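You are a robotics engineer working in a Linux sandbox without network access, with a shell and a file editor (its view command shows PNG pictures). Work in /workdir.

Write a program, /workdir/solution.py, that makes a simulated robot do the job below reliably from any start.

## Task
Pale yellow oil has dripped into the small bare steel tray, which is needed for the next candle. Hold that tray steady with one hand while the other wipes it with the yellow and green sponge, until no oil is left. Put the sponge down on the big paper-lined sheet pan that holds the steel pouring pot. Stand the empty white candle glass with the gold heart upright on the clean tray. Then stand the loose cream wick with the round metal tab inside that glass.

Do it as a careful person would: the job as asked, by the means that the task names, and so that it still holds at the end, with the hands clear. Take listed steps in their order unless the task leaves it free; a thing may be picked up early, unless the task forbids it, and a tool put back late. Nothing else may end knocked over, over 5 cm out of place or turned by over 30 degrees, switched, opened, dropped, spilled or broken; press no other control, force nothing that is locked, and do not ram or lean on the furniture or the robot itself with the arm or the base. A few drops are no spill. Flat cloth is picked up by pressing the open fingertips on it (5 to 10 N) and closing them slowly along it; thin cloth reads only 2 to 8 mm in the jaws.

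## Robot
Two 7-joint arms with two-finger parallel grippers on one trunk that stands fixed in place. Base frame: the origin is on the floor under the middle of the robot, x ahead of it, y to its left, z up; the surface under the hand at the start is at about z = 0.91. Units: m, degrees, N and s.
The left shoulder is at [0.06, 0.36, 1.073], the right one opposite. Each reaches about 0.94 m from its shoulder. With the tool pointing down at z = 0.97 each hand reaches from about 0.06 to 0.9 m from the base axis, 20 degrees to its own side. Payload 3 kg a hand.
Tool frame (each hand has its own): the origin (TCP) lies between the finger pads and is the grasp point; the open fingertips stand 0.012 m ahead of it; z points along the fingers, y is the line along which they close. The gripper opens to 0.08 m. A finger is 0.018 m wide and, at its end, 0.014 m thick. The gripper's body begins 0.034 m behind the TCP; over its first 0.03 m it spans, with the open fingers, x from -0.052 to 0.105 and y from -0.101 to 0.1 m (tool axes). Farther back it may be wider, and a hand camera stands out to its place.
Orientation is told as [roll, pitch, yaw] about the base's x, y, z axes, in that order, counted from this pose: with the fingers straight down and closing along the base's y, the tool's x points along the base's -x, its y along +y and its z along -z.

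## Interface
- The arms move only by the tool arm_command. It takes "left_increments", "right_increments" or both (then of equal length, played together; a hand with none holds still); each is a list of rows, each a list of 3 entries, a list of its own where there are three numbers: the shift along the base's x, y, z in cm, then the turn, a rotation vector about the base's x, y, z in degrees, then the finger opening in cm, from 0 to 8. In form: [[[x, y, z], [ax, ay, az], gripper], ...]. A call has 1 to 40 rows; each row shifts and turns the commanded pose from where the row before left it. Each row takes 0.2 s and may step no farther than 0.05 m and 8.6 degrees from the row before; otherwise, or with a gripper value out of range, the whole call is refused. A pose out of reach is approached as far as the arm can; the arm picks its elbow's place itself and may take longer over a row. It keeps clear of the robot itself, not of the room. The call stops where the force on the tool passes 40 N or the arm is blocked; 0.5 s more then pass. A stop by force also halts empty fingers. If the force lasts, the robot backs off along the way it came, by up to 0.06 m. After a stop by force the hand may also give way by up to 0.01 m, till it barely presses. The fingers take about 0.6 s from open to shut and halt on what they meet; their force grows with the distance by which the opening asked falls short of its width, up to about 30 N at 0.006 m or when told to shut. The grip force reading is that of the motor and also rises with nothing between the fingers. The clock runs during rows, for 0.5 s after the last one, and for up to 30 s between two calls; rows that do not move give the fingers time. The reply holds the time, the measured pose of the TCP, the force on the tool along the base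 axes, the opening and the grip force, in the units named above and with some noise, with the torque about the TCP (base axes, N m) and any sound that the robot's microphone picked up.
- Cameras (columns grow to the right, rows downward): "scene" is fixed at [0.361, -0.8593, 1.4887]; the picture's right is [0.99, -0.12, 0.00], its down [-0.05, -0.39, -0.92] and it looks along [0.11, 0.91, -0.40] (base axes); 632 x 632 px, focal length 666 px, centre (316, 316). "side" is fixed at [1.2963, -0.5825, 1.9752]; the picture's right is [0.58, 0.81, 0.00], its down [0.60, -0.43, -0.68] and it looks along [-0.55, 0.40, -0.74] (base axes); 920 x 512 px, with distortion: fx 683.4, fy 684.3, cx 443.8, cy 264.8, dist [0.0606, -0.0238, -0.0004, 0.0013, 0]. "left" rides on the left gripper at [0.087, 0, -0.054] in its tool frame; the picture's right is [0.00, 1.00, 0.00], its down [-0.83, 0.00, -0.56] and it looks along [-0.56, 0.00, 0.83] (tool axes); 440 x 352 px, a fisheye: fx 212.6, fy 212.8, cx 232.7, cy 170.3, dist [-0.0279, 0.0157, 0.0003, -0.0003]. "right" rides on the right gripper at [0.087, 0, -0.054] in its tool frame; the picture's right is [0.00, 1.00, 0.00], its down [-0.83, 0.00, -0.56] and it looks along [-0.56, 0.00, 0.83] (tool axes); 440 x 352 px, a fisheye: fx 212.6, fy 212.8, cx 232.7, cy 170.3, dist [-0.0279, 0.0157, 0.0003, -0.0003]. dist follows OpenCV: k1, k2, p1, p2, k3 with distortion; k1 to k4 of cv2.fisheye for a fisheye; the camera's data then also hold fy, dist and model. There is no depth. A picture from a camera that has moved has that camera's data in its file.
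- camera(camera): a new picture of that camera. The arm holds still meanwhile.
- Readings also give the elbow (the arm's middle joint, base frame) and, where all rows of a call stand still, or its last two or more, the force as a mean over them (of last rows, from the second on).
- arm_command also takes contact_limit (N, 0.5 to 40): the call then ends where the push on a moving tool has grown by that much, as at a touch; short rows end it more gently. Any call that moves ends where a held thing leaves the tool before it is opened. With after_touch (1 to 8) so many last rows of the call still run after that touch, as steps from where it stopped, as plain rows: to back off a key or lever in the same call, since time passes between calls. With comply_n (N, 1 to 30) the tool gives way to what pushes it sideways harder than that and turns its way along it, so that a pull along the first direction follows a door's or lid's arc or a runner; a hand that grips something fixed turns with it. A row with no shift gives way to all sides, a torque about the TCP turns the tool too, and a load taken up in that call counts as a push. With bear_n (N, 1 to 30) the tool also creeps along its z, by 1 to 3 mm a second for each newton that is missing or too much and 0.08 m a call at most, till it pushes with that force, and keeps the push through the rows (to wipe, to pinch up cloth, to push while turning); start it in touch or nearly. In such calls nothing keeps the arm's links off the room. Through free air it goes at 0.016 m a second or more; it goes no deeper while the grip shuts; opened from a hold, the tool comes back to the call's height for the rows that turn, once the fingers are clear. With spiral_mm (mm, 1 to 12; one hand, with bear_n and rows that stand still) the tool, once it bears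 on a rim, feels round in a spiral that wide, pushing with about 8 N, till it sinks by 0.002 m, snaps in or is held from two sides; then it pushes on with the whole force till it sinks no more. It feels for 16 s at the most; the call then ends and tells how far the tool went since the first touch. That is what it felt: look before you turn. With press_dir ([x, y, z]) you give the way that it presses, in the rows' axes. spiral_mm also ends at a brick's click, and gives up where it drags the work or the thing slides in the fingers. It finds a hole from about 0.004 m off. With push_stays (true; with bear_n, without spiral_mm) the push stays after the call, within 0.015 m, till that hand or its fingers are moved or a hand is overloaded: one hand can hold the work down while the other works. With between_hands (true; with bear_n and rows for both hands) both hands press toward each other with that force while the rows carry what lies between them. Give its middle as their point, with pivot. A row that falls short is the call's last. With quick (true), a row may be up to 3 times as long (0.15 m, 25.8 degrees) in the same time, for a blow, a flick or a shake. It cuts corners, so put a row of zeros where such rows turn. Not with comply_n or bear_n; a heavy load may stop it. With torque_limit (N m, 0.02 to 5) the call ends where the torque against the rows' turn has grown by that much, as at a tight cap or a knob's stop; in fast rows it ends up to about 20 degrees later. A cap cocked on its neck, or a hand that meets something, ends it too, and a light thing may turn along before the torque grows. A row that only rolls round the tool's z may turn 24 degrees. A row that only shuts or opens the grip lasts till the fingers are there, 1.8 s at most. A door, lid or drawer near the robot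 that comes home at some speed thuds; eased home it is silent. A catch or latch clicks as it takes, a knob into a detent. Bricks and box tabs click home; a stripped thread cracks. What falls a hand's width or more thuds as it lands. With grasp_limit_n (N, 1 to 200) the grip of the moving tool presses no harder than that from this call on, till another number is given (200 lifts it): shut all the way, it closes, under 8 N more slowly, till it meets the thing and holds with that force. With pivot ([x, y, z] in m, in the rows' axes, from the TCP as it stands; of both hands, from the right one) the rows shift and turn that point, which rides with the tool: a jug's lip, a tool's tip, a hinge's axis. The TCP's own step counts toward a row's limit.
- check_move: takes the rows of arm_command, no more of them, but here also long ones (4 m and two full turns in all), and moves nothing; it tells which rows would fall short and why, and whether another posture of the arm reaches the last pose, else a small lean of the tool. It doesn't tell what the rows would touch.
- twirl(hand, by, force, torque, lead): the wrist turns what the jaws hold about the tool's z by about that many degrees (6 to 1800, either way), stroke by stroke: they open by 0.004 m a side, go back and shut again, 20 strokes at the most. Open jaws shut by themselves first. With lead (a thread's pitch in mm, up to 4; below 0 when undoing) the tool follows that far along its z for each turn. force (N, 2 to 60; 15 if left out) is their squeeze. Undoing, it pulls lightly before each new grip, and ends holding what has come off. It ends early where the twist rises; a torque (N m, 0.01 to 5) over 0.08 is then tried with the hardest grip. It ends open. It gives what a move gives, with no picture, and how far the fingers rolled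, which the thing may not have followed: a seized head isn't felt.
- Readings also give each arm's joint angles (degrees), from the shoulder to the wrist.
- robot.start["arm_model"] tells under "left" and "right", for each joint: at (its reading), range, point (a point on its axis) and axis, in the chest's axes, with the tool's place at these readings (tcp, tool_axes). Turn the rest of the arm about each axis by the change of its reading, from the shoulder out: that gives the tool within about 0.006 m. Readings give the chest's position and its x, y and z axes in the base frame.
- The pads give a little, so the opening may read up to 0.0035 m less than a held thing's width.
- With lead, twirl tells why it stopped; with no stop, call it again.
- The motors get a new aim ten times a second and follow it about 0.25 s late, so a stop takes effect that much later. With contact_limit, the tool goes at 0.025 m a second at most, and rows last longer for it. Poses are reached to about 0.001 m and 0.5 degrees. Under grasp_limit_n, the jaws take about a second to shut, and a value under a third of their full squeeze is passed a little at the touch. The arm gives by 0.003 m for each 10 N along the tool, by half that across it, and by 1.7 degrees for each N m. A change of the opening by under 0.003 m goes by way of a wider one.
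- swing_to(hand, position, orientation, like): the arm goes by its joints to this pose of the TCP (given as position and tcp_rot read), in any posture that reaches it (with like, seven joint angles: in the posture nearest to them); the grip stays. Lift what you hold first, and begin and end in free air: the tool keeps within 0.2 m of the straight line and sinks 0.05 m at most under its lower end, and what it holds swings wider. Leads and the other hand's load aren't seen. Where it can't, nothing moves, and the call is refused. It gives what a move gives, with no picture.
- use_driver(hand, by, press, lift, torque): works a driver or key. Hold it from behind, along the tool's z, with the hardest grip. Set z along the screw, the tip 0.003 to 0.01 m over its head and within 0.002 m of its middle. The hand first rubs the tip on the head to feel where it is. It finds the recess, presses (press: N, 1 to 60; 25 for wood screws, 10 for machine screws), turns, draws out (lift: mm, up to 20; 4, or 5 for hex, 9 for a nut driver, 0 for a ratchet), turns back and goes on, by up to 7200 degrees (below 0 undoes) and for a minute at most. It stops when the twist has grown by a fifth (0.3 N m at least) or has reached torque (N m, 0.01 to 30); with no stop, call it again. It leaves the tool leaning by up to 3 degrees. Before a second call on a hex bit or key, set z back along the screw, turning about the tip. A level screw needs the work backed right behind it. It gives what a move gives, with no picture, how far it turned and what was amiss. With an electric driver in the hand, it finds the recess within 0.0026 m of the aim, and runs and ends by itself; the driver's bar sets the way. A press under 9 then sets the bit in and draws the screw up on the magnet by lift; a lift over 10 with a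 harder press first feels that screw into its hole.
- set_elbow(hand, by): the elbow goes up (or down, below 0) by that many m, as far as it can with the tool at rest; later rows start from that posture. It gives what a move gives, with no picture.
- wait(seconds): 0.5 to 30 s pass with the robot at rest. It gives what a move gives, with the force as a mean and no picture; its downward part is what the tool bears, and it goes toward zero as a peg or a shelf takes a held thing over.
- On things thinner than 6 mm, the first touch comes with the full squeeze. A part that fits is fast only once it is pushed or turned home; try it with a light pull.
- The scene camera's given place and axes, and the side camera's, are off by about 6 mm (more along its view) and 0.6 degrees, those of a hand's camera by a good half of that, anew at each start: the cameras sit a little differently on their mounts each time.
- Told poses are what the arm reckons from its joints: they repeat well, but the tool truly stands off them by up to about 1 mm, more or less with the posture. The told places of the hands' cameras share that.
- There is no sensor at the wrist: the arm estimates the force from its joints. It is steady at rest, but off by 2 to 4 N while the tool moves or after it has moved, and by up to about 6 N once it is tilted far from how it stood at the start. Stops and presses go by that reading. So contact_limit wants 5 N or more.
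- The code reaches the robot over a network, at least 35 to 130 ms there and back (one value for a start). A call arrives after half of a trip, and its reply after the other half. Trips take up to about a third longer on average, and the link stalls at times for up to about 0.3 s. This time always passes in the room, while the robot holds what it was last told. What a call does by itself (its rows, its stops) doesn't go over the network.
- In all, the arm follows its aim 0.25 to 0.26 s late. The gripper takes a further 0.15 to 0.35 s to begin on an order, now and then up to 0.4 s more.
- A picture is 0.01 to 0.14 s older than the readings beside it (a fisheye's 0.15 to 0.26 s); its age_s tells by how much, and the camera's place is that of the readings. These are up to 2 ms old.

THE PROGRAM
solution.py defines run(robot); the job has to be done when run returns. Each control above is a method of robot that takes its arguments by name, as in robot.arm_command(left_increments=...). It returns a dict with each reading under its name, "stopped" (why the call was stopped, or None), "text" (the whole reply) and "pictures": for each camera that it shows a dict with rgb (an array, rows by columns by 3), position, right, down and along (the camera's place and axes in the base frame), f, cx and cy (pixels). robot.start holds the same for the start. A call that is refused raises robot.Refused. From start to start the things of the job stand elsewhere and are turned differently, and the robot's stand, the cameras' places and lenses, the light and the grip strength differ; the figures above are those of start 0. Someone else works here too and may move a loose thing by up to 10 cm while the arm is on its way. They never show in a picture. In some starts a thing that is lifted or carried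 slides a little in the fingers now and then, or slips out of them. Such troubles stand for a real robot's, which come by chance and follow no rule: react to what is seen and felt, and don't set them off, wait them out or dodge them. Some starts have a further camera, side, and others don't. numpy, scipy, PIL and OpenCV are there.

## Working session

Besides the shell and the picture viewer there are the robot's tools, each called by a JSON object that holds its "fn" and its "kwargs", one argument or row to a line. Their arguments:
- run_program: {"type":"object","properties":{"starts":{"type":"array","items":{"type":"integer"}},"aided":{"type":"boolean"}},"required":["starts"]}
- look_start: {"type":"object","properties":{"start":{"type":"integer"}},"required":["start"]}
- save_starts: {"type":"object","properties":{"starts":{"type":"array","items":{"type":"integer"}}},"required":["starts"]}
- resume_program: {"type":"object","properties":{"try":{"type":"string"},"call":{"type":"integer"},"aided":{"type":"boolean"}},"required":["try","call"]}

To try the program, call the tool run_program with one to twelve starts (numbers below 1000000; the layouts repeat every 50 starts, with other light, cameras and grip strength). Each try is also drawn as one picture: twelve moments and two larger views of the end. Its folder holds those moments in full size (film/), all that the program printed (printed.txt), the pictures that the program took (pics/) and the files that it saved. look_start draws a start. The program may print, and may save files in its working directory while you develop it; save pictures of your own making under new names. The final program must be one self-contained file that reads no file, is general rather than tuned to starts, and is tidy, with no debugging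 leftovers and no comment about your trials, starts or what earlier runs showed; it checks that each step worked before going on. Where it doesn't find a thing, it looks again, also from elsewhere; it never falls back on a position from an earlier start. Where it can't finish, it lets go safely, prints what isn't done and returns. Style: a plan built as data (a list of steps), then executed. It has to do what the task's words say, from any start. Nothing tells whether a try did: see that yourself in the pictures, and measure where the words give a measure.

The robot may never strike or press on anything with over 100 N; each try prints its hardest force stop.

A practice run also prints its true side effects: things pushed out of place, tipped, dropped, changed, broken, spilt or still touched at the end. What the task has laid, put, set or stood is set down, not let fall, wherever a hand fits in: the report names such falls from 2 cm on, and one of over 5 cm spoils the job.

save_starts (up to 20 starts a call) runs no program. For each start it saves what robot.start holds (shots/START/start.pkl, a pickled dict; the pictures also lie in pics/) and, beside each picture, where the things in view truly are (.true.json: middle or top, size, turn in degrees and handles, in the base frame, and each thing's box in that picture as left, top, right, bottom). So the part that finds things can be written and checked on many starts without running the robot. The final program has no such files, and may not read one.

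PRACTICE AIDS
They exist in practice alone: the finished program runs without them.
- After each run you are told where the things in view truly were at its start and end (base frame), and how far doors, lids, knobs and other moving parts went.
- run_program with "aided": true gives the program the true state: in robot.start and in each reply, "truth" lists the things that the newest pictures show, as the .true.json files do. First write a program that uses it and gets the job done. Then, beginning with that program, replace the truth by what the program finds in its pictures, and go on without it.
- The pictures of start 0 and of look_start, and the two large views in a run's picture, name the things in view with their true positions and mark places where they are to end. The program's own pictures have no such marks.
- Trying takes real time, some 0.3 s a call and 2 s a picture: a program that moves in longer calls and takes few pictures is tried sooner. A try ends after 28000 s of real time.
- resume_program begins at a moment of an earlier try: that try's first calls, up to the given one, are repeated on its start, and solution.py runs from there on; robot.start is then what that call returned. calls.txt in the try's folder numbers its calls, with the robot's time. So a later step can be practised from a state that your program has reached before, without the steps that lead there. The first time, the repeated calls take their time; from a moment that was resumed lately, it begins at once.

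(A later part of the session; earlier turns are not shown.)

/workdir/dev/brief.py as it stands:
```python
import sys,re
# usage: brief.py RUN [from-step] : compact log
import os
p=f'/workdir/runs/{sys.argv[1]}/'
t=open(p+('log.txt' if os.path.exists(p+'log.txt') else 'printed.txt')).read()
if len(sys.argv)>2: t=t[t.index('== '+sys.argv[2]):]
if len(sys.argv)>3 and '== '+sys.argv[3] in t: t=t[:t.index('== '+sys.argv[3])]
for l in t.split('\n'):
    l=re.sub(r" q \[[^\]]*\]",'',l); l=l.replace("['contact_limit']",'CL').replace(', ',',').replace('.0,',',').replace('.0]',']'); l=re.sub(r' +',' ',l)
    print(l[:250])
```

```bash
cd /workdir; ls; cat build.sh; wc -l src/*.py; cat src/e_steps.py
```

```text
build.sh
dev
log.txt
pics
runs
shots
solution.py
src
start0
summ.py
#!/bin/bash
cd /workdir
if [ "$1" = final ]; then cat src/[a-e]_*.py | grep -vE '^\s+(re)?fi(nd|t)_[a-z_]+\.(fit|stain) = ' > solution.py; else cat src/[a-e]_*.py dev/debug.py $1 > solution.py; fi
python -c "import solution" && wc -l solution.py
  272 src/a_geometry.py
  338 src/b_view.py
  128 src/c_choices.py
  184 src/d_arms.py
  494 src/e_steps.py
 1416 total


# ---------------------------------------------------------------- what is known, and looking again

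class Job:
    """The arms, and where each thing was last seen."""

    def __init__(self, robot):
        self.arms = Arms(robot)
        self.pan = self.tray = self.oil = self.sponge = self.glass = self.wick = None
        self.pan_views = []
        self.wipe = None            # the Wipe that was chosen
        self.sponge_home = None     # where the sponge was first taken from
        self.wick_pinch = None      # how far from its tab the wick was picked up
        self.held_wick = None       # the wick's frame as seen from the hand that has it

    def sponge_hand(self):
        return next((hand for hand in HANDS if self.arms.load[hand] == 'sponge'), None)

    def find_wick(self, views, area):
        rims = [rim_balls(self.pan, PAN_HALF - 0.011, TABLE_Z + 0.017, 0.02),
                rim_balls(self.tray, TRAY_HALF - 0.004, TABLE_Z + 0.008, 0.008)]
        return find_lying_wick(views, area, np.vstack(rims))


def lookouts(hand, near):
    """Poses to look from: over the place where the thing was last seen, then over the whole work area."""
    spots = [(0.44, 0.2 * SIDE[hand]), (0.66, 0.15 * SIDE[hand]), (0.66, -0.1 * SIDE[hand]), (0.44, -0.1 * SIDE[hand])]
    spots = spots if near is None else [near[:2]] + sorted(spots, key=lambda spot: length(near[:2] - spot))
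    return [within_reach(hand, Pose([max(x - 0.02, 0.36), y, z], -turn * SIDE[hand], 5))
            for z, turn in ((1.15, 10), (1.09, 50)) for x, y in spots]


def search(job, hand, what, find, near=None):
    """Looks from one place after another until find sees the thing."""
    for pose in lookouts(hand, near):
        job.arms.travel(hand, pose)
        found = find([job.arms.look(hand)], WORK_AREA)
        if found is not None:
            return found
    raise Trouble(f"the {what} can't be seen")


def close_in(job, hand, what, find, thing, grip, hover):
    """Hovers over the grip and looks again, until the thing lies where the hand expects it. Returns where."""
    if thing is None or what in job.arms.loose_at:
        thing = search(job, hand, what, find, job.arms.loose_at.get(what, job.pan))
        job.arms.loose_at.pop(what, None)
    for _ in range(5):
        expected = grip(thing)
        job.arms.travel(hand, within_reach(hand, expected.shifted(hover * UP)), height=1.04)
        thing = find([job.arms.look(hand)], around(expected.position, 0.2))
        if thing is None:
            thing = search(job, hand, what, find, expected.position)
        elif (length(grip(thing).position - expected.position) < 0.02
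              and abs(wrap(grip(thing).angles[0] - expected.angles[0], 180)) < 15):
            return thing
    raise Trouble(f"the {what} doesn't stay in one place")


# ---------------------------------------------------------------- the steps

def survey(job):
    arms = job.arms
    views = [arms.view(hand, arms.robot.start['pictures'][hand]) for hand in HANDS]
    job.pan, job.tray = find_pan(views), find_tray(views)
    if job.pan is None:
        job.pan = search(job, 'right', 'sheet pan', find_pan)
    if job.tray is None:
        job.tray = search(job, 'left', 'tray', find_tray)
    over_tray = Pose([max(job.tray[0] - 0.04, 0.36), job.tray[1] + 0.06, 1.16], -15)
    over_pan = Pose([job.pan[0] - 0.07, min(job.pan[1] - 0.04, job.tray[1] - 0.24), 1.13], 10)
    arms.travel('left', over_tray, within_reach('right', over_pan))
    close = [arms.look(hand) for hand in HANDS]
    job.pan_views = close[1:]
    job.glass = find_glass(close[1:], around(job.pan, 0.26))
    job.wick = job.find_wick(close[1:], around(job.pan, 0.26))
    job.sponge = find_sponge(close + views)
    tray = find_tray(close[:1], around(job.tray, 0.25))
    job.tray = job.tray if tray is None else tray
    job.oil = find_oil(close[:1] + views, job.tray)[0]
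    if not len(job.oil):
        job.tray, job.oil = search(job, 'left', 'oil', find_oily_tray, job.tray)


def find_oily_tray(views, area):
    tray = find_tray(views, area)
    oil = () if tray is None else find_oil(views, tray)[0]
    return (tray, oil) if len(oil) else None


def pick_up_sponge(job, hand, next_yaw=None):
    arms = job.arms
    if job.sponge_hand() == OTHER[hand]:
        lay_sponge(job, OTHER[hand], sponge_grip(OTHER[hand], job.sponge_home))
    if job.sponge_hand() == hand:
        return
    arms.opening[hand] = 0.08
    job.sponge = close_in(job, hand, 'sponge', find_sponge, job.sponge,
                          lambda sponge: sponge_grip(hand, sponge, next_yaw), 0.1)
    job.sponge_home = job.sponge if job.sponge_home is None else job.sponge_home
    yaw = arms.pose(hand).angles[0]
    grip = Pose(at_height(job.sponge, SPONGE_GRIP_Z), yaw + wrap(job.sponge[2] - yaw, 180), SPONGE_PITCH)
    arms.go(hand, grip.shifted(0.026 * UP), rest=0)
    if arms.feel(hand, grip, 7) and arms.pose(hand).position[2] > SPONGE_GRIP_Z + 0.006:
        raise Trouble('the fingers met something on their way round the sponge')
    arms.seize(hand, 'sponge', SPONGE_SQUEEZED)
    arms.go(hand, within_reach(hand, grip.shifted(0.05 * UP)), step=0.025, rest=0)


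def lay_sponge(job, hand, rest):
    arms = job.arms
    arms.travel(hand, within_reach(hand, rest.shifted(0.025 * UP)), height=1.04)
    arms.feel(hand, rest.at_height(SPONGE_GRIP_Z - 0.002), 5)
    job.sponge = np.r_[arms.pose(hand).position[:2], rest.angles[0]]
    arms.release(hand, 0.049, 0.057, 0.074)
    arms.go(hand, arms.pose(hand).backed(0.03), within_reach(hand, rest.shifted(0.1 * UP)), step=0.018)


def take_sponge(job):
    job.wipe = choose_wipe(job.tray, job.oil, job.sponge_hand())
    pick_up_sponge(job, job.wipe.hand, job.wipe.yaw)


def waiting_pose(job):
    """Where the sponge waits beside the tray, far enough off not to be mirrored in it."""
    hand = job.wipe.hand
    return Pose([np.clip(job.tray[0], 0.42, 0.48), job.tray[1] + 0.29 * SIDE[hand], 1.04], job.wipe.yaw, SPONGE_PITCH)


def inspect_tray(job):
    """The holding hand looks into the tray from two heights, and from other sides if glare hides the floor.

    Returns the oil, the share of the floor that could be judged, and whether the tray lay where it was expected.
    """
    arms, hand, hold = job.arms, OTHER[job.wipe.hand], job.wipe.hold
    inward = 0.05 * unit(at_height(job.tray, HOLD_Z) - hold.position)
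    poses = [hold.shifted(0.17 * UP + inward), hold.shifted(0.09 * UP)]
    views, known = [], job.tray
    for pose in sorted(poses, key=lambda pose: length(pose.position - arms.pose(hand).position)):
        arms.travel(hand, pose, waiting_pose(job), height=1.01)
        views.append(arms.look(hand))
    tray = find_tray(views, around(known, 0.26))
    last = find_tray(views[-1:], around(known, 0.26))
    if tray is None or last is None or length(last[:2] - tray[:2]) > 0.012:
        tray = search(job, hand, 'tray', find_tray, known) if last is None else last
        views = [arms.look(hand)]
    job.tray = np.r_[tray[:2], known[2] + wrap(tray[2] - known[2], 180)]
    oil, judged = find_oil(views, job.tray)
    over = at_height(job.tray, 1.09)
    yaws = easy_yaw(hand, over) + np.array([-125, -45, 45, 125])
    for yaw in sorted(yaws, key=lambda yaw: -abs(wrap(yaw - hold.angles[0]))):
        if judged < 0.85 and not len(oil):
            arms.travel(hand, Pose(over, yaw), waiting_pose(job), height=1.04)
            views.append(arms.look(hand))
            oil, judged = find_oil(views, job.tray)
    return oil, judged, length(job.tray[:2] - known[:2]) < 0.02 and abs(job.tray[2] - known[2]) < 10


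def hold_tray(job):
    arms, hand = job.arms, OTHER[job.wipe.hand]
    arms.opening[hand] = HOLD_OPENING
    for _ in range(3):
        oil, _, in_place = inspect_tray(job)
        job.oil = oil if len(oil) else job.oil
        job.wipe = choose_wipe(job.tray, job.oil, job.wipe.hand)
        if job.wipe.hand == hand:
            raise Trouble('as the tray lies now, the hands have to change parts')
        if in_place:
            break
    hold = job.wipe.hold
    arms.travel(hand, hold.shifted(0.018 * UP), waiting_pose(job), height=0.98)
    if job.wipe.crowded:
        arms.lower_elbow(hand, 0.07)
    if not arms.feel(hand, hold.shifted(-0.007 * UP), 5) or arms.pose(hand).position[2] > HOLD_Z + 0.006:
        raise Trouble("the fingers didn't come down on the tray's floor")
    arms.go(hand, rest=6, bear_n=12, push_stays=True, press_dir=[0, 0, -1])


def wipe_tray(job):
    arms, wipe = job.arms, job.wipe
    poses = [Pose(point, wipe.yaw, SPONGE_PITCH)
             for point in placed(job.tray, raised(wipe_strokes(wipe), SPONGE_GRIP_Z))]
    outward = 0.04 * unit(at_height(poses[0].position - wipe.hold.position, 0))
    job.sponge = np.r_[poses[0].position[:2], wipe.yaw]
    arms.go(wipe.hand, poses[0].shifted(outward + 0.05 * UP), poses[0].shifted(0.02 * UP), step=0.03, rest=0)
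    arms.feel(wipe.hand, poses[0].shifted(-0.003 * UP), 5)
    bear = dict(bear_n=6, press_dir=[0, 0, -1])
    arms.go(wipe.hand, rest=5, **bear)
    for part in (poses[1:5], poses[5:10], poses[10:14], poses[14:]):       # a stroke ends early at the other arm
        z = max(arms.pose(wipe.hand).position[2], SPONGE_GRIP_Z - 0.002)
        arms.go(wipe.hand, *(pose.at_height(z) for pose in part), step=0.014, rest=0, slack=0.06, **bear)
    arms.go(wipe.hand, poses[-1].shifted(0.03 * UP), poses[-1].shifted(outward + 0.06 * UP), step=0.03, rest=0)


def check_tray_clean(job):
    oil, judged, _ = inspect_tray(job)
    if len(oil):
        job.oil = oil
        raise Trouble('oil is still to be seen in the tray')
    if judged < 0.7:
        raise Trouble("glare hides too much of the tray's floor")


def put_sponge_on_pan(job):
    arms = job.arms
    posts = [] if job.glass is None else [glass_post(job.glass)]
    for hand in (job.sponge_hand() or 'right', 'right'):
        rest = sponge_rest(hand, job.pan_views, job.pan, job.wick, posts)
        if rest is not None:
            break
    else:
        arms.travel('right', lookouts('right', job.pan - [0.08, 0.08, 0])[0], height=1.04)
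        job.pan_views = [arms.look('right')]
        raise Trouble('no bare paper is to be seen for the sponge')
    pick_up_sponge(job, hand, rest.angles[0])
    job.sponge = np.r_[rest.position[:2], rest.angles[0]]
    arms.travel(hand, within_reach(hand, rest.shifted(0.12 * UP)), height=1.04)
    view = arms.look(hand)
    under = placed(job.sponge, filled(SPONGE_HALF - 0.004, FLOOR_Z, 0.003))[None]
    if (view.read(view.paper, under) < -0.5).mean() > 0.02:
        job.pan_views = job.pan_views + [view, view]
        raise Trouble('something lies where the sponge was to go')
    lay_sponge(job, hand, rest)


def check_sponge_on_pan(job):
    hand = min(HANDS, key=lambda hand: length(job.arms.pose(hand).position[:2] - job.sponge[:2]))
    sponge = find_sponge([job.arms.look(hand)], around(job.sponge, 0.2))
    job.sponge = search(job, 'right', 'sponge', find_sponge, job.sponge) if sponge is None else sponge
    if not lies_within(placed(job.sponge, outline(SPONGE_HALF, 0)), job.pan, PAPER_HALF + 0.012):
        raise Trouble("the sponge doesn't lie on the pan's paper")


def lies_within(points, flat, half):
    offsets = np.atleast_2d(points)[:, :2] - flat[:2]
    return all((np.abs(offsets @ heading(flat[2] + 90 * k)[:2]) <= half[k]).all() for k in (0, 1))


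def take_glass(job):
    arms = job.arms
    if arms.load['right'] == 'glass':
        return
    arms.opening['right'] = 0.034
    job.glass = close_in(job, 'right', 'glass', find_glass, job.glass, glass_grip, 0.09)
    grip = glass_grip(job.glass)
    arms.go('right', grip.shifted(0.036 * UP), rest=0)
    if arms.feel('right', grip) and arms.pose('right').position[2] > GLASS_GRIP_Z + 0.005:
        raise Trouble("the fingers met something on their way round the glass's wall")
    arms.seize('right', 'glass')
    arms.go('right', grip.shifted(0.042 * UP), step=0.014, rest=0)


def watch_tray(job):
    """The left hand looks at the tray from beside it. Tells whether the tray lay where it was expected."""
    arms, known = job.arms, job.tray
    for aside, yaw in ((0, -80), (-0.08, -62), (0.14, -104)):
        pose = Pose([max(known[0] - 0.02 + aside, 0.3), known[1] + 0.32, 1.16], yaw, -12)
        arms.go('left', *arms.route('left', pose))
        tray = find_tray([arms.look('left')], around(known, 0.28))
        if tray is not None:
            if length(tray[:2] - known[:2]) < 0.015 and abs(wrap(tray[2] - known[2], 180)) < 8:
                return True
            job.tray = tray
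            return False
    raise Trouble("the tray can't be seen")


def stand_glass_on_tray(job):
    """The glass is carried low, and is first drawn back from its neighbours in the pan."""
    arms = job.arms
    start = arms.pose('right')
    if start.position[0] > job.pan[0] - 0.1:
        arms.go('right', start.shifted([-0.09, 0, 0]), step=0.02, rest=0)
    for _ in range(3):
        place = glass_grip(job.tray)
        arms.go('right', place.shifted(0.042 * UP), step=0.02)
        if watch_tray(job):
            break
    arms.go('right', place.shifted(0.022 * UP), step=0.014, rest=0)
    if not arms.feel('right', place.shifted(-0.008 * UP)):
        raise Trouble("the glass didn't meet the tray")
    job.glass = job.tray[:2]
    arms.release('right', 0.009, 0.034)
    arms.go('right', place.shifted(0.04 * UP), place.shifted(0.11 * UP), step=0.02)


def check_glass_on_tray(job):
    glass = find_glass([job.arms.look('right')], around(job.glass, 0.15))
    job.glass = search(job, 'right', 'glass', find_glass, job.glass) if glass is None else glass
    watch_tray(job)
    if not lies_within(job.glass, job.tray, TRAY_FLOOR_HALF - GLASS_RADIUS + 0.008):
        raise Trouble("the glass doesn't stand on the tray's floor")


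def look_into_glass(job):
    """The left hand looks from two sides, above a standing wick's tip. Returns the wick's frame, or None."""
    arms = job.arms
    for _ in range(2):
        over = Pose(at_height(job.glass, 1.125), bearing(at_height(job.glass, 0) - SHOULDER['left']))
        views = []
        for aside in (-0.045, 0.045):
            arms.travel('left', over.shifted(over.axes @ [-0.015, aside, 0]), height=1.11)
            views.append(arms.look('left'))
        glass = find_glass(views, around(job.glass, 0.15))
        if glass is None:
            raise Trouble("the glass can't be seen on the tray")
        job.glass, moved = glass, length(glass - job.glass)
        if moved < 0.025:
            break
    return find_wick_in_glass(views, job.glass)


def pinch_tip(job, wick):
    """The left hand takes the wick by its tip, and tries a little to either side if it closes on nothing."""
    arms = job.arms
    for miss in (0, 0.011, -0.011):
        grip = tip_grip(wick).shifted(miss * wick.axes[:, 1])
        arms.go('left', grip.backed(0.04), grip, step=0.016)
        if arms.closes_on('left', 'wick'):
            job.held_wick = relative(wick, tip_grip(wick))
            return
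    arms.go('left', grip.backed(0.05), step=0.016)
    raise Trouble("the left hand didn't get hold of the wick's tip")


def take_wick_out_of_glass(job):
    """A wick that has got loose may lean in the glass. The left hand then lifts it out."""
    arms = job.arms
    wick = look_into_glass(job) if 'wick' in arms.loose_at else None
    if wick is not None:
        arms.opening['left'] = 0.04
        arms.travel('left', tip_grip(wick).backed(0.06), height=1.12)
        pinch_tip(job, wick)
        del arms.loose_at['wick']
        arms.go('left', arms.pose('left').shifted(0.125 * UP), step=0.018, rest=0)


def reach_round_wick(job, along, opening):
    """Lowers the right hand's fingers round the lying wick at this place. Tells whether they had room."""
    arms = job.arms
    arms.opening['right'] = opening
    job.wick = close_in(job, 'right', 'wick', job.find_wick, job.wick, lambda wick: wick_grip(wick, along), 0.11)
    grip = wick_grip(job.wick, along)
    if gap_to_posts(arm_balls('right', grip, opening), [glass_post(job.glass)]) < 0:
        return False
    arms.go('right', grip.shifted(0.036 * UP), step=0.03, rest=0)
    arms.feel('right', grip.shifted(-0.008 * UP), 5)
    return arms.pose('right').position[2] < WICK_GRIP_Z + 0.005


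def take_wick(job):
    arms = job.arms
    if 'wick' in arms.load.values():
        return
    job.wick_pinch = next((along for along, opening in WICK_PINCHES if reach_round_wick(job, along, opening)), None)
    if job.wick_pinch is None:
        raise Trouble('there is no room for the fingers round the wick')
    grip = wick_grip(job.wick, job.wick_pinch)
    arms.go('right', grip.at_height(arms.pose('right').position[2] + 0.0005), rest=0)
    arms.seize('right', 'wick')
    job.held_wick = relative(job.wick, grip)
    arms.go('right', within_reach('right', grip.shifted(0.05 * UP)), step=0.017, rest=0)


def hand_wick_over(job):
    """The left hand looks at the offered wick from two sides, then takes it by the tip."""
    arms = job.arms
    if arms.load['left'] == 'wick':
        return
    offer = offering_pose(job.held_wick)
    ready = tip_grip(carried(job.held_wick, offer)).backed(0.05)
    aside = 0.05 * ready.axes[:, 1]
    arms.opening['left'] = 0.04
    arms.travel('right', offer, ready.backed(0.05).shifted(0.03 * UP), height=1.04, step=0.03)
    views = []
    for pose in (ready.shifted(aside), ready.shifted(-aside)):
        arms.go('left', pose, step=0.035)
        views.append(arms.look('left'))
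    wick = carried(job.held_wick, arms.pose('right'))
    pinch_tip(job, refit_wick(views, wick, job.wick_pinch, [5, 2, 10])
              or refit_wick(views, wick, job.wick_pinch, [18, 3, 15]) or wick)
    arms.release('right', 0.03)
    arms.go('right', arms.pose('right').backed(0.05), step=0.017, rest=0)
    arms.opening['right'] = 0.08


def sees_held_wick(job, view, turn):
    """Tells whether the view shows the wick in the left hand, turned by about so much at most, and notes how."""
    hand = job.arms.pose('left')
    wick = refit_wick([view], carried(job.held_wick, hand), WICK_TIP_GRIP, turn)
    job.held_wick = job.held_wick if wick is None else relative(wick, hand)
    return wick is not None


def hang_wick(job, height, *turns):
    """Hangs the wick upright with its tab at this height over the glass's middle, as the left camera sees both."""
    arms = job.arms
    for _ in range(4):
        arms.go('left', standing_pose(job.held_wick, at_height(job.glass, height)), step=0.018)
        view = arms.look('left')
        if not any(sees_held_wick(job, view, turn) for turn in turns):
            raise Trouble("the wick isn't seen hanging from the fingers as it should")
        glass = find_glass([view], around(job.glass, 0.14))
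        if glass is None:
            raise Trouble("the glass can't be seen under the wick")
        job.glass, moved = glass, length(glass - job.glass)
        if moved < 0.012 and lean_of(carried(job.held_wick, arms.pose('left'))) < 3:
            return


def hang_wick_over_glass(job):
    """The left camera can't judge a twist or a lean toward itself well, so the right one looks from the side."""
    arms, height = job.arms, FLOOR_Z + GLASS_HEIGHT + 0.025
    ready = standing_pose(job.held_wick, at_height(job.glass, height) - [0, 0.08, 0])
    aside = Pose(at_height(job.glass, 1.1) - [0, 0.27, 0], 85, -50)
    arms.travel('left', ready, aside, height=ready.position[2], step=0.025)
    hang_wick(job, height, [3, 2, 3], [15, 12, 10])
    arms.go('right', aside.at(at_height(job.glass, 1.07) - [0, 0.12, 0]))
    sees_held_wick(job, arms.look('right'), [4, 0.3, 12])
    arms.go('right', aside, rest=0)


def stand_wick_in_glass(job):
    arms, floor = job.arms, FLOOR_Z + GLASS_FOOT + 0.001
    hang_wick(job, floor + 0.018, [0.5, 1, 1])
    tilted = Frame(job.held_wick.position, job.held_wick.axes @ turned(WICK_SET_BACK))
    pose = standing_pose(tilted, at_height(job.glass, floor))
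    arms.go('left', pose.shifted(0.009 * UP))
    if not arms.feel_lightly('left', pose.shifted(-0.016 * UP)):
        raise Trouble("the wick's tab didn't meet the glass's floor")
    arms.release('left', *np.arange(0.0055, 0.044, 0.0037))
    arms.loose_at['wick'] = arms.pose('left').position
    arms.go('left', arms.pose('left').backed(0.05), step=0.015, rest=0)


def check_wick_in_glass(job):
    wick = look_into_glass(job)
    if wick is None or lean_of(wick) > 10:
        raise Trouble("the wick isn't seen standing in the glass")


def put_back(job):
    """What is still held is lowered where it was taken from until it touches, and let go."""
    arms = job.arms
    for hand in HANDS:
        if arms.load[hand] is not None:
            place = arms.taken_at[hand]
            arms.travel(hand, within_reach(hand, place.shifted(0.03 * UP)), height=1.04, step=0.02)
            arms.feel(hand, place.at_height(TABLE_Z + 0.012), 5)
            arms.release(hand, arms.width(hand) + 0.006, min(arms.width(hand) + 0.03, 0.08))
            arms.go(hand, within_reach(hand, arms.pose(hand).backed(0.06)), step=0.018)


def clear_hands(job):
    job.arms.travel('left', PARK['left'], height=1.13)


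# ---------------------------------------------------------------- the plan

Stage = namedtuple('Stage', 'aim steps tries')

PLAN = [
    Stage('find the things', [survey], 2),
    Stage('wipe the oil out of the tray', [take_sponge, hold_tray, wipe_tray, check_tray_clean], 4),
    Stage('put the sponge down on the sheet pan', [put_sponge_on_pan, check_sponge_on_pan], 4),
    Stage('stand the glass on the tray', [take_glass, stand_glass_on_tray, check_glass_on_tray], 4),
    Stage('stand the wick in the glass', [take_wick_out_of_glass, take_wick, hand_wick_over, hang_wick_over_glass,
                                          stand_wick_in_glass, check_wick_in_glass], 6),
]
ENDING = Stage('let go and take the hands away', [put_back, clear_hands], 3)


def carry_out(job, stage):
    """Runs the stage's steps in order, from the first again after any trouble. Tells whether they all worked."""
    for _ in range(stage.tries):
        try:
            for step in stage.steps:
                step(job)
            return True
        except (Trouble, job.arms.robot.Refused) as trouble:
            print(f'{stage.aim}: {trouble}')
            job.arms.rise()
    return False


def run(robot):
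    job = Job(robot)
    undone = list(PLAN)
    while undone and carry_out(job, undone[0]):
        undone.pop(0)
    if not carry_out(job, ENDING):
        undone.append(ENDING)
    print('Not done: ' + '; '.join(stage.aim for stage in undone) if undone else 'Done.')
```

```bash
cd /workdir; cat src/d_arms.py; python dev/brief.py 040_start66 | head -120
```

```text
# ---------------------------------------------------------------- moving and looking

SAFE_Z = 1.08
PARK = {hand: Pose([0.38, 0.50 * SIDE[hand], 1.22], -45 * SIDE[hand]) for hand in HANDS}
SPONGE_BALLS = np.array([[x * 0.95 - 0.003, y, 0.01 + x * 0.31, 0.022]
                         for x in (-0.032, 0, 0.032) for y in (-0.015, 0.015)])


class Trouble(Exception):
    """A step didn't work. The message tells what was seen or felt."""


def rows_between(start, goal, step):
    yaw, pitch, roll = np.abs(goal.angles - start.angles)
    return max(length(goal.position - start.position) / step, math.hypot(yaw + roll, pitch) / 8.4)


def steps_along(start, path, step):
    """The poses, one for each row, that lead from the start through the path."""
    poses = [start]
    for goal in path:
        last = poses[-1]
        shift, turn = goal.position - last.position, goal.angles - last.angles
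        count = math.ceil(rows_between(last, goal, step) - 0.02)
        poses += [Pose(last.position + shift * k / count, *(last.angles + turn * k / count))
                  for k in range(1, count + 1)]
    return poses


class Arms:
    """Both arms, moved through poses in the base frame."""

    def __init__(self, robot):
        self.robot, self.readings = robot, robot.start
        self.white = {hand: white_of(robot.start['pictures'][hand]) for hand in HANDS}
        self.opening = {hand: 0.08 for hand in HANDS}
        self.load = {hand: None for hand in HANDS}
        self.taken_at = {}      # for each hand: the pose in which it took its load
        self.loose_at = {}      # for each thing that has come loose: where the hand was

    def pose(self, hand):
        roll, pitch, yaw = self.readings[hand + '_tcp_rot']
        joints = self.readings[hand + '_joint angles']
        wound = SIDE[hand] * (joints[6] - joints[0] - joints[2])
        return Pose(self.readings[hand + '_position'], wound + wrap(yaw - wound), pitch, roll)

    def width(self, hand):
        return self.readings[hand + '_grip_width']

    def holds(self, hand, thing):
        """Whether the jaws read as they do with this thing between them."""
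        width = self.width(hand)
        if thing == 'sponge':
            return self.readings[hand + '_finger_force'] > 2.5 and width < 0.06
        return 0.003 < width < 0.009 if thing == 'glass' else 0.0002 < width < 0.004

    def view(self, hand, picture):
        """The picture without the robot's own parts, unless the wick is held in front of them."""
        if 'wick' in self.load.values():
            return View(picture, self.white[hand])
        own = finger_balls(self.width(hand))
        own = np.vstack([own, SPONGE_BALLS]) if self.load[hand] == 'sponge' else own
        other = arm_balls(OTHER[hand], self.pose(OTHER[hand]), self.width(OTHER[hand]))
        return View(picture, self.white[hand], np.vstack([balls_on(self.pose(hand), own), other]))

    def look(self, hand):
        return self.view(hand, self.robot.camera(camera=hand)['pictures'][hand])

    def _send(self, tracks, **options):
        """Plays one list of poses for each hand, all of one length. Returns why it stopped, or None."""
        rows = {hand + '_increments': [
            [(100 * (b.position - a.position)).tolist(),
             Rotation.from_matrix(b.axes @ a.axes.T).as_rotvec(degrees=True).tolist(), 100 * self.opening[hand]]
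            for a, b in zip(track, track[1:])] for hand, track in tracks.items()}
        for first in range(0, max(len(part) for part in rows.values()), 40):
            self.readings = self.robot.arm_command(**{key: part[first:first + 40] for key, part in rows.items()},
                                                   **options)
            for hand in tracks:
                thing = self.load[hand]
                if thing and not self.holds(hand, thing):
                    self.load[hand], self.loose_at[thing] = None, self.pose(hand).position
                    raise Trouble(f'the {thing} has left the {hand} hand')
            if self.readings['stopped']:
                return self.readings['stopped']
        return None

    def _play(self, tracks, rest, **options):
        """Plays the tracks, then so many rows at rest. It goes on where a load has only shifted in the jaws."""
        count = max(len(track) for track in tracks.values()) + rest
        tracks = {hand: track + track[-1:] * (count - len(track)) for hand, track in tracks.items()}
        for _ in range(4):
            stopped = self._send(tracks, **options)
            if 'left the tool' not in (stopped or ''):
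                break
            row = np.sum([[rows_between(self.pose(hand), pose, 0.04) for pose in track]
                          for hand, track in tracks.items()], 0).argmin()
            tracks = {hand: [self.pose(hand)] + track[row:] for hand, track in tracks.items()}
        return stopped

    def _follow(self, tracks, rest, slack=0.02, **options):
        stopped = self._play(tracks, rest, **options)
        if stopped:
            raise Trouble(f'a move was stopped: {stopped}')
        for hand, track in tracks.items():
            if length(self.pose(hand).position - track[-1].position) > slack:
                raise Trouble(f'the {hand} hand fell short of its goal')

    def go(self, hand, *path, step=0.04, rest=1, **options):
        self._follow({hand: steps_along(self.pose(hand), path, step)}, rest, **options)

    def feel(self, hand, goal, force=6, step=0.004):
        """Goes slowly toward the goal, and tells whether it touched something on the way."""
        return bool(self._play({hand: steps_along(self.pose(hand), [goal], step)}, 0, contact_limit=force))

    def feel_lightly(self, hand, goal):
        """The same, downward, for a frail load. So small a force may be noise, so it has to come twice at one height."""
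        last = math.inf
        for force in (2.5, 2.5, 3, 3, 3.5, 4, 5):
            if not self.feel(hand, goal, force, 0.001):
                break
            stop = self.pose(hand)
            if abs(stop.position[2] - last) < 0.0008:
                return True
            last = stop.position[2]
            self.go(hand, stop.shifted(0.007 * UP), stop.shifted(0.004 * UP), step=0.004, rest=0)
        return False

    def set_opening(self, hand, opening, rest=1):
        self.opening[hand] = opening
        self._play({hand: [self.pose(hand)]}, rest)

    def lower_elbow(self, hand, by):
        self.readings = self.robot.set_elbow(hand=hand, by=-by)

    def closes_on(self, hand, thing, opening=0.0):
        """Closes the jaws and tells whether they have the thing. If not, they open again."""
        before = self.opening[hand]
        self.set_opening(hand, opening, 2)
        if not self.holds(hand, thing):
            self.set_opening(hand, before, 2)
            return False
        self.load[hand], self.taken_at[hand] = thing, self.pose(hand)
        return True

    def seize(self, hand, thing, opening=0.0):
        if not self.closes_on(hand, thing, opening):
            raise Trouble(f"the {hand} hand didn't close on the {thing}")

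    def release(self, hand, *openings):
        self.load[hand] = None
        for opening in openings:
            self.set_opening(hand, opening)

    def route(self, hand, goal, height=SAFE_Z):
        """A path to the goal that does its long way and its turning above the things on the table."""
        start = self.pose(hand)
        if length(goal.position[:2] - start.position[:2]) < 0.03 and length(goal.angles - start.angles) < 20:
            return [goal]
        lifted = [pose.at_height(height) for pose in (start, goal) if pose.position[2] < height - 0.005]
        return [within_reach(hand, pose) for pose in lifted] + [goal]

    def travel(self, hand, goal, other_goal=None, height=SAFE_Z, step=0.04):
        """Takes the hand to the goal. The other one goes to its own goal, or out of the way, and starts first."""
        other = OTHER[hand]
        own = steps_along(self.pose(hand), self.route(hand, goal, height), step)
        first = steps_along(self.pose(other), self.route(other, other_goal or PARK[other], height), 0.04)
        balls = [[arm_balls(h, pose, self.opening[h]) for pose in track] for h, track in ((hand, own), (other, first))]

        def gap(row, other_row):
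            return gap_between(balls[0][np.clip(row, 0, len(own) - 1)], balls[1][min(other_row, len(first) - 1)])

        wanted = min(0.05, gap(0, 0), gap(len(own), len(first))) - 0.005
        delay = next((delay for delay in range(0, len(first), 2)
                      if all(gap(row - delay, row) > wanted for row in range(len(own) + delay))), len(first))
        self._follow({hand: own[:1] * delay + own, other: first}, 1)

    def rise(self):
        """Lifts the empty hands straight up from whatever they are at."""
        low = [hand for hand in HANDS if self.load[hand] is None and self.pose(hand).position[2] < 1.02]
        if low:
            self._play({hand: steps_along(self.pose(hand), [within_reach(hand, self.pose(hand).at_height(1.04))], 0.02)
                        for hand in low}, 0)
== survey t=0.0 sp[0.348,-0.085,0.926] y0.942 t tr[0.429,0.136,0.915] y62.0 t0 gl[0.716,-0.009,0.956] y-91.0 t0 wi[0.749,-0.077,0.918] y-91.0 t93 gl[0.718,0.093,0.956] y-91.0 t0
 > find_pan [0,1] [0.733,-0.0734,89.1418] fit 0.63 
 > find_tray [0,1] [0.4324,0.1375,62.4993] fit 0.56 
 2.5 l n6 [0.3922,0.1979,1.1591] [-15,-0,0] e1.0 F [0.8,-1.2,-1.5] w 0.08 0.2 
 2.5 r n6 [0.6632,-0.1137,1.1302] [10,0,0] e0.4 F [0.7,0.3,-0.7] w 0.08 0.1 
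 > find_glass [3] [0.7182,-0.0079] fit [0.93,0.03] 
 > find_lying_wick [3] tab[0.6736,-0.0726,0.9215] z[1,-0.03,-0.05] x[-0.04,-0.99,-0.16] mid[0.7488,-0.0787,0.917] fit [0.81,0.81,0.5,0.5,0.46,0.45] 
 > find_sponge [2,3,0,1] [0.344,-0.0804,100.4013] fit 0.89 
 > find_tray [2] [0.4274,0.1363,61.0562] fit 0.8 
 > find_oil [2,0,1] 251 pts [0.03,-0.002] 1.0 fit 
== take_sponge t=2.5 sp[0.348,-0.085,0.926] y0.942 t tr[0.429,0.136,0.915] y62.0 t0 gl[0.716,-0.009,0.956] y-91.0 t0 wi[0.749,-0.077,0.918] y-91.0 t93 gl[0.718,0.093,0.956] y-91.0 t0
 7.5 l n8 [0.3441,-0.0811,1.0371] [-80,-18,-0] e0.7 F [-0.7,0.2,1.6] w 0.08 0.0 
 7.5 r n13 [0.3796,-0.4996,1.2198] [45,-0,-0] e0.6 F [0,0.8,-1] w 0.08 0.0 
 > find_sponge [4] [0.3461,-0.0784,100.3877] fit 0.88 
 8.7 l n2 [0.3468,-0.0778,0.9632] [-79,-18,-0] e1.0 F [0.6,-1.1,0.7] w 0.08 0.1 
 10.9 l n7 [0.3459,-0.0789,0.9374] [-80,-18,0] e0.7 F [0.9,-1.1,1.9] w 0.08 0.0 CL 
 12.8 l n0 [0.3461,-0.0788,0.938] [-80,-18,0] e0.6 F [1.2,-0.6,3.7] w 0.041 6.4 
 14.0 l n2 [0.3455,-0.078,0.9867] [-79,-18,0] e0.8 F [0.4,-0.2,1] w 0.041 6.3 
== hold_tray t=14.0 sp[0.347,-0.084,0.973] y0.991 t tr[0.429,0.136,0.915] y62.0 t0 gl[0.716,-0.009,0.956] y-91.0 t0 wi[0.749,-0.077,0.918] y-91.0 t93 gl[0.718,0.093,0.956] y-91.0 t0
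fault: sponge let go in hold_tray at [0.3644,0.0375,1.0163]
 18.9 r n16 [0.3825,-0.3571,1.1692] [49,-5,0] e453.3 F [-0.2,0.6,-1.3] w 0.0402 0.1 
 18.9 l n14 [0.3643,0.038,1.0166] [-89,-18,-0] e394.1 F [0.4,-0.7,1] w 0.0398 0.1 
wipe the oil out of the tray: the sponge has left the left hand
 20.1 l n2 [0.3644,0.0383,1.04] [-89,-18,-0] e0.3 F [0.3,-1.5,0.5] w 0.0398 0.0 
== take_sponge t=20.1 sp[0.359,0.025,0.933] y0.955 t tr[0.429,0.136,0.915] y62.0 t0 gl[0.716,-0.009,0.956] y-91.0 t0 wi[0.749,-0.077,0.918] y-91.0 t93 gl[0.718,0.093,0.956] y-91.0 t0
 23.2 l n11 [0.3605,0.0383,1.1494] [-10,5,0] e0.8 F [0.1,-1.1,-0.2] w 0.0796 0.0 
 23.2 r n4 [0.38,-0.5,1.2198] [45,0,-0] e0.2 F [0.4,0.6,-1.4] w 0.0402 0.0 
 > find_sponge [5] [0.355,0.0218,96.179] fit 0.82 
 26.3 l n10 [0.3547,0.021,1.0375] [-84,-18,0] e1.0 F [1.6,-0.8,1.9] w 0.0796 0.1 
 > find_sponge [6] [0.3594,0.0258,94.9148] fit 0.85 
 27.7 l n2 [0.359,0.0259,0.964] [-85,-18,0] e1.1 F [-0.2,-0.1,2.3] w 0.0796 0.0 
 29.7 l n7 [0.3602,0.0258,0.9357] [-85,-18,0] e1.5 F [1,-0.5,1.6] w 0.0796 0.0 CL 
 31.2 l n0 [0.3601,0.0258,0.9356] [-85,-18,0] e0.1 F [0.6,-0.7,2] w 0.0417 7.0 
 32.4 l n3 [0.3589,0.0257,0.9881] [-85,-18,0] e1.2 F [0.8,-0.3,1.7] w 0.0417 6.8 
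== hold_tray t=32.4 sp[0.359,0.025,0.985] y1.008 t tr[0.429,0.136,0.915] y62.0 t0 gl[0.716,-0.009,0.956] y-91.0 t0 wi[0.749,-0.077,0.918] y-91.0 t93 gl[0.718,0.093,0.956] y-91.0 t0
 36.5 r n16 [0.3914,0.0701,1.0167] [61,-18,0] e0.9 F [0.2,-1.1,-1.4] w 0.0402 0.0 
 36.5 l n12 [0.4269,0.4266,1.0389] [-119,-18,-0] e1.2 F [1.5,-0.2,0.2] w 0.0417 7.2 
 38.2 r n3 [0.415,0.1128,1.0973] [61,-18,0] e0.8 F [-0.9,-0.1,-2.5] w 0.0402 0.0 
 38.2 l n1 [0.4279,0.426,1.0402] [-119,-18,0] e0.6 F [0.1,-0.4,1.7] w 0.0417 7.2 
 > find_tray [7,8] [0.4264,0.136,62.3809] fit 0.64 
 > find_tray [8] [0.4306,0.1424,63.0793] fit 0.64 
 > find_oil [7,8] 126 pts [0.033,-0.007] 1.0 fit 
 40.4 r n5 [0.391,0.0686,0.9451] [62,-18,0] e0.2 F [-0.9,0.7,-2.3] w 0.0402 0.0 
 40.4 l n1 [0.4265,0.4259,1.04] [-118,-18,-0] e0.1 F [0.6,0,-0.1] w 0.0417 7.1 
 42.5 r n7 [0.3916,0.0685,0.9285] [62,-18,0] e8.5 F [-0.7,0.6,0.3] w 0.0402 0.1 CL stopped in row 7 (right hand): touch,as far along as the tool got 
 44.3 r n0 [0.3917,0.0687,0.9283] [62,-18,0] e0.3 F [-0.7,-2.5,12.6] w 0.0398 0.0 ['bear_n'] 
== wipe_tray t=44.3 sp[0.425,0.424,1.037] y1.06 t tr[0.429,0.136,0.915] y62.0 t0 gl[0.716,-0.009,0.956] y-91.0 t0 wi[0.749,-0.077,0.918] y-91.0 t93 gl[0.718,0.093,0.956] y-91.0 t0
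 47.0 l n10 [0.4407,0.1634,0.9567] [-118,-18,0] e0.7 F [0.9,0.3,1.1] w 0.0417 6.3 
 48.9 l n6 [0.4412,0.164,0.9351] [-117,-18,0] e1.3 F [1,0.8,1.9] w 0.0417 6.7 CL 
 50.6 l n0 [0.4417,0.1638,0.9314] [-117,-18,-0] e3.7 F [-0.2,-0.1,4.1] w 0.0417 7.3 ['bear_n'] 
 52.2 l n5 [0.4306,0.1637,0.9304] [-118,-18,0] e4.7 F [2,0.7,4.1] w 0.0417 7.3 ['bear_n'] 
 55.9 l n15 [0.4573,0.144,0.9287] [-118,-18,-0] e6.3 F [-3.5,-0.1,6.4] w 0.0417 6.6 ['bear_n'] 
 58.5 l n10 [0.4665,0.1602,0.9288] [-118,-18,-0] e6.2 F [-1,0.9,5.3] w 0.0417 7.4 ['bear_n'] 
 60.8 l n8 [0.4413,0.1629,0.9289] [-117,-18,0] e6.1 F [-0.7,-0.6,5.1] w 0.0417 6.8 ['bear_n'] 
 62.2 l n4 [0.4602,0.199,0.9954] [-117,-18,0] e1.7 F [0.2,-1.7,-0.4] w 0.0417 6.9 
== check_tray_clean t=62.2 sp[0.459,0.197,0.994] y1.015 t tr[0.429,0.136,0.915] y62.0 t0 gl[0.716,-0.009,0.956] y-91.0 t0 wi[0.749,-0.077,0.918] y-91.0 t93 gl[0.718,0.093,0.956] y-91.0 t0
 64.5 r n3 [0.3898,0.069,1.0119] [62,-18,-0] e5.3 F [-0.8,0.7,-2.4] w 0.0402 0.1 
 64.5 l n7 [0.4262,0.4259,1.0398] [-118,-18,0] e0.3 F [1,-0.1,0.5] w 0.0417 6.7 
 66.1 r n3 [0.4156,0.1127,1.0967] [62,-18,-0] e1.3 F [-1.3,0.7,-2.2] w 0.0402 0.1 
 66.1 l n1 [0.4267,0.4256,1.0406] [-118,-18,-0] e0.8 F [0.5,-0.6,0.7] w 0.0417 6.9 
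 > find_tray [9,10] [0.4335,0.1323,62.0631] fit 0.65 
 > find_tray [10] [0.431,0.1422,62.7463] fit 0.64 
 > find_oil [9,10] 0 pts 1.0 fit 
== put_sponge_on_pan t=66.1 sp[0.426,0.424,1.039] y1.06 t tr[0.429,0.136,0.915] y62.0 t0 gl[0.716,-0.009,0.956] y-91.0 t0 wi[0.749,-0.077,0.918] y-91.0 t93 gl[0.718,0.093,0.956] y-91.0 t0
 70.6 l n16 [0.6505,-0.1446,1.0589] [-3,-18,0] e1.2 F [-1.7,0.2,0.5] w 0.0417 7.3 
 70.6 r n16 [0.3789,-0.5003,1.2198] [45,-0,0] e1.2 F [-0.4,0.5,-0.2] w 0.0402 0.1 
 72.2 l n3 [0.6505,-0.1443,0.9662] [-3,-18,0] e1.3 F [-1.9,0.2,0.5] w 0.0417 6.7 
 72.2 r n1 [0.3804,-0.4996,1.2199] [45,-0,0] e0.6 F [-0.4,0.5,-0.8] w 0.0402 0.0 
 74.4 l n8 [0.6496,-0.1439,0.9343] [-3,-18,0] e1.0 F [-0.5,0.6,1.5] w 0.0417 6.7 CL 
 75.7 l n0 [0.6495,-0.144,0.9346] [-2,-18,0] e0.3 F [-0.1,0.6,1] w 0.0503 4.4 
 77.5 l n0 [0.6496,-0.144,0.9346] [-2,-18,0] e0.1 F [-0.3,0.7,0.4] w 0.0569 2.9 
 78.5 l n0 [0.6495,-0.144,0.9346] [-2,-18,0] e0.1 F [-0.6,0.5,0.2] w 0.0741 0.0 
 80.8 l n7 [0.6501,-0.1448,1.0402] [-3,-18,0] e0.4 F [0.1,0.7,0.4] w 0.0741 0.1 
== check_sponge_on_pan t=80.8 sp[0.651,-0.143,0.929] y0.945 t tr[0.429,0.136,0.915] y62.0 t0 gl[0.716,-0.009,0.956] y-91.0 t0 wi[0.749,-0.077,0.918] y-91.0 t93 gl[0.718,0.093,0.956] y-91.0 t0
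 > find_sponge [12] [0.6473,-0.1435,1.0951] fit 0.81 
== take_glass t=80.8 sp[0.651,-0.143,0.929] y0.945 t tr[0.429,0.136,0.915] y62.0 t0 gl[0.716,-0.009,0.956] y-91.0 t0 wi[0.749,-0.077,0.918] y-91.0 t93 gl[0.718,0.093,0.956] y-91.0 t0
 85.7 r n15 [0.7363,-0.0402,1.0746] [28,-22,0] e1.3 F [-1,1.5,-2.3] w 0.0339 0.1 
 85.7 l n19 [0.3796,0.4996,1.22] [-45,-0,-0] e0.6 F [-0.3,0.4,0.3] w 0.0741 0.0 
 > find_glass [13] [0.7182,-0.0078] fit [0.86,0] 
 87.2 r n2 [0.7359,-0.0415,1.0212] [28,-22,0] e0.4 F [-0.5,2.1,-1.6] w 0.0339 0.0 
 89.9 r n10 [0.7361,-0.0415,0.985] [28,-22,-0] e0.2 F [-0.6,0.7,-1] w 0.0339 0.0 CL 
 91.3 r n0 [0.736,-0.0417,0.9852] [28,-22,0] e0.3 F [-0.6,0,-1.5] w 0.0047 33.7 
 92.7 r n3 [0.7357,-0.0413,1.0268] [28,-22,-1] e0.5 F [-0.7,2.1,-5.2] w 0.0043 34.3 
== stand_glass_on_tray t=92.7 sp[0.651,-0.143,0.929] y0.945 t tr[0.429,0.136,0.915] y62.0 t0 gl[0.719,-0.009,0.984] y-100.0 t1 wi[0.749,-0.077,0.918] y-91.0 t93 gl[0.718,0.093,0.956] y-91.0 t0
 94.3 r n5 [0.6457,-0.0414,1.0264] [28,-22,-0] e0.4 F [1.3,1.8,-5] w 0.0043 34.3 
 97.6 r n12 [0.4634,0.1103,1.0274] [53,-22,-0] e1.1 F [-0.4,1.7,-6.1] w 0.0043 33.8 
 99.4 l n5 [0.4141,0.4521,1.16] [-80,-12,0] e0.6 F [0.8,0.7,0.4] w 0.0741 0.0 
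 > find_tray [14] [0.427,0.1455,61.4523] fit 0.7 
 100.8 r n2 [0.4637,0.1092,1.0071] [53,-22,0] e0.2 F [-0.7,2.6,-4.6] w 0.0043 34.1 
 102.5 r n8 [0.464,0.1095,0.9995] [53,-22,0] e22.5 F [-0.2,1.7,-3.4] w 0.0043 34.4 CL stopped in row 5 (right hand): touch,as far along as the tool got 
 103.7 r n0 [0.4641,0.1096,0.9997] [53,-22,-0] e0.2 F [0.2,1.8,-1.6] w 0.0082 0.1 
 105.0 r n0 [0.4641,0.1097,0.9996] [53,-22,-0] e0.1 F [0,1.9,-1.7] w 0.0343 0.0 
 107.0 r n6 [0.4636,0.1087,1.0949] [53,-22,0] e0.6 F [-0.2,2.5,-2.7] w 0.0343 0.2 
== check_glass_on_tray t=107.0 sp[0.651,-0.143,0.929] y0.945 t tr[0.429,0.136,0.915] y62.0 t0 gl[0.435,0.133,0.957] y-75.0 t0 wi[0.749,-0.077,0.918] y-91.0 t93 gl[0.718,0.093,0.956] y-91.0 t0
 > find_glass [15] [0.4371,0.1357] fit [0.88,0.05] 
 108.3 l n0 [0.4138,0.4523,1.1601] [-80,-12,0] e0.1 F [0.9,0.3,1.2] w 0.0741 0.1 
 > find_tray [16] [0.4271,0.1454,61.6488] fit 0.7 
== take_wick_out_of_glass t=108.3 sp[0.651,-0.143,0.929] y0.945 t tr[0.429,0.136,0.915] y62.0 t0 gl[0.435,0.133,0.957] y-75.0 t0 wi[0.749,-0.077,0.918] y-91.0 t93 gl[0.718,0.093,0.956] y-91.0 t0
== take_wick t=108.3 sp[0.651,-0.143,0.929] y0.945 t tr[0.429,0.136,0.915] y62.0 t0 gl[0.435,0.133,0.957] y-75.0 t0 wi[0.749,-0.077,0.918] y-91.0 t93 gl[0.718,0.093,0.956] y-91.0 t0
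 111.5 r n9 [0.7009,-0.0793,1.0357] [-14,-3,0] e0.6 F [0.2,1.3,-2.3] w 0.0242 0.0 
 111.5 l n5 [0.38,0.4992,1.2204] [-45,0,0] e0.9 F [0.4,-0.9,0.6] w 0.0741 0.0 
 > find_lying_wick [17] tab[0.6742,-0.0735,0.9215] z[1,-0.03,-0.05] x[-0.04,-0.99,-0.16] mid[0.7494,-0.0797,0.917] fit [0.79,0.79,0.51,0.51,0.48,0.42] 
 113.2 r n3 [0.7023,-0.0797,0.9627] [-14,-3,0] e0.8 F [-1,0.8,-1.6] w 0.0242 0.1 
 116.2 r n12 [0.7022,-0.0796,0.9267] [-14,-3,0] e8.7 F [0.5,0.6,-0.2] w 0.0242 0.0 CL stopped in row 12 (right hand): touch,as far along as the tool got 
 116.2 r n0 [0.7022,-0.0796,0.9267] [-14,-3,0] e0.0 F [0.5,0.6,-0.2] w 0.0242 0.0 stopped in row 12 (right hand): touch,as far along as the tool got 
 118.5 r n0 [0.7022,-0.0797,0.9268] [-14,-3,0] e0.1 F [0.4,0.2,-0.5] w 0.0016 33.9 
 119.8 r n3 [0.7012,-0.0797,0.9757] [-14,-3,0] e0.8 F [-1.3,1.2,-0.9] w 0.0016 34.2 
== hand_wick_over t=119.8 sp[0.651,-0.143,0.929] y0.945 t tr[0.429,0.136,0.915] y62.0 t0 gl[0.435,0.133,0.957] y-75.0 t0 wi[0.748,-0.078,0.967] y-90.0 t93 gl[0.718,0.093,0.956] y-91.0 t0
fault: wick let go in hand_wick_over at [0.7015,-0.08,1.0185]
 123.9 r n14 [0.7012,-0.0803,1.0185] [-14,-3,0] e228.5 F [-0.9,0.6,-1.9] w 0.0 24.0 
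 123.9 l n12 [0.3994,0.4242,1.2185] [-54,-8,2] e391.0 F [0,0.1,0.8] w 0.0402 0.0 
stand the wick in the glass: the wick has left the right hand
 125.0 r n2 [0.7009,-0.0803,1.0403] [-14,-3,0] e0.4 F [-0.6,0.9,-2.4] w 0.0 24.2 
== take_wick_out_of_glass t=125.0 sp[0.651,-0.143,0.929] y0.945 t tr[0.429,0.136,0.915] y62.0 t0 gl[0.435,0.133,0.957] y-75.0 t0 wi[0.747,-0.104,0.918] y85.0 t93 gl[0.718,0.093,0.956] y-91.0 t0
 129.2 l n9 [0.4276,0.0889,1.1252] [-31,0,0] e0.8 F [-0.8,0.3,1.3] w 0.0402 0.1 
 129.2 r n16 [0.3809,-0.5001,1.2206] [45,-0,-0] e1.1 F [0.5,0.8,-0.7] w 0.0 23.7 
 130.8 l n3 [0.4729,0.1669,1.1246] [-31,-0,-0] e0.4 F [-0.9,-0.7,-0.2] w 0.0402 0.0 
 130.8 r n1 [0.3799,-0.5,1.2199] [45,0,0] e0.1 F [-0.6,0.8,-1.2] w 0.0 24.3 
 > find_glass [18,19] [0.4347,0.1315] fit [0.81,-0.26] 
 > find_wick_in_glass [18,19] None fit [0.11,0.14] 
```

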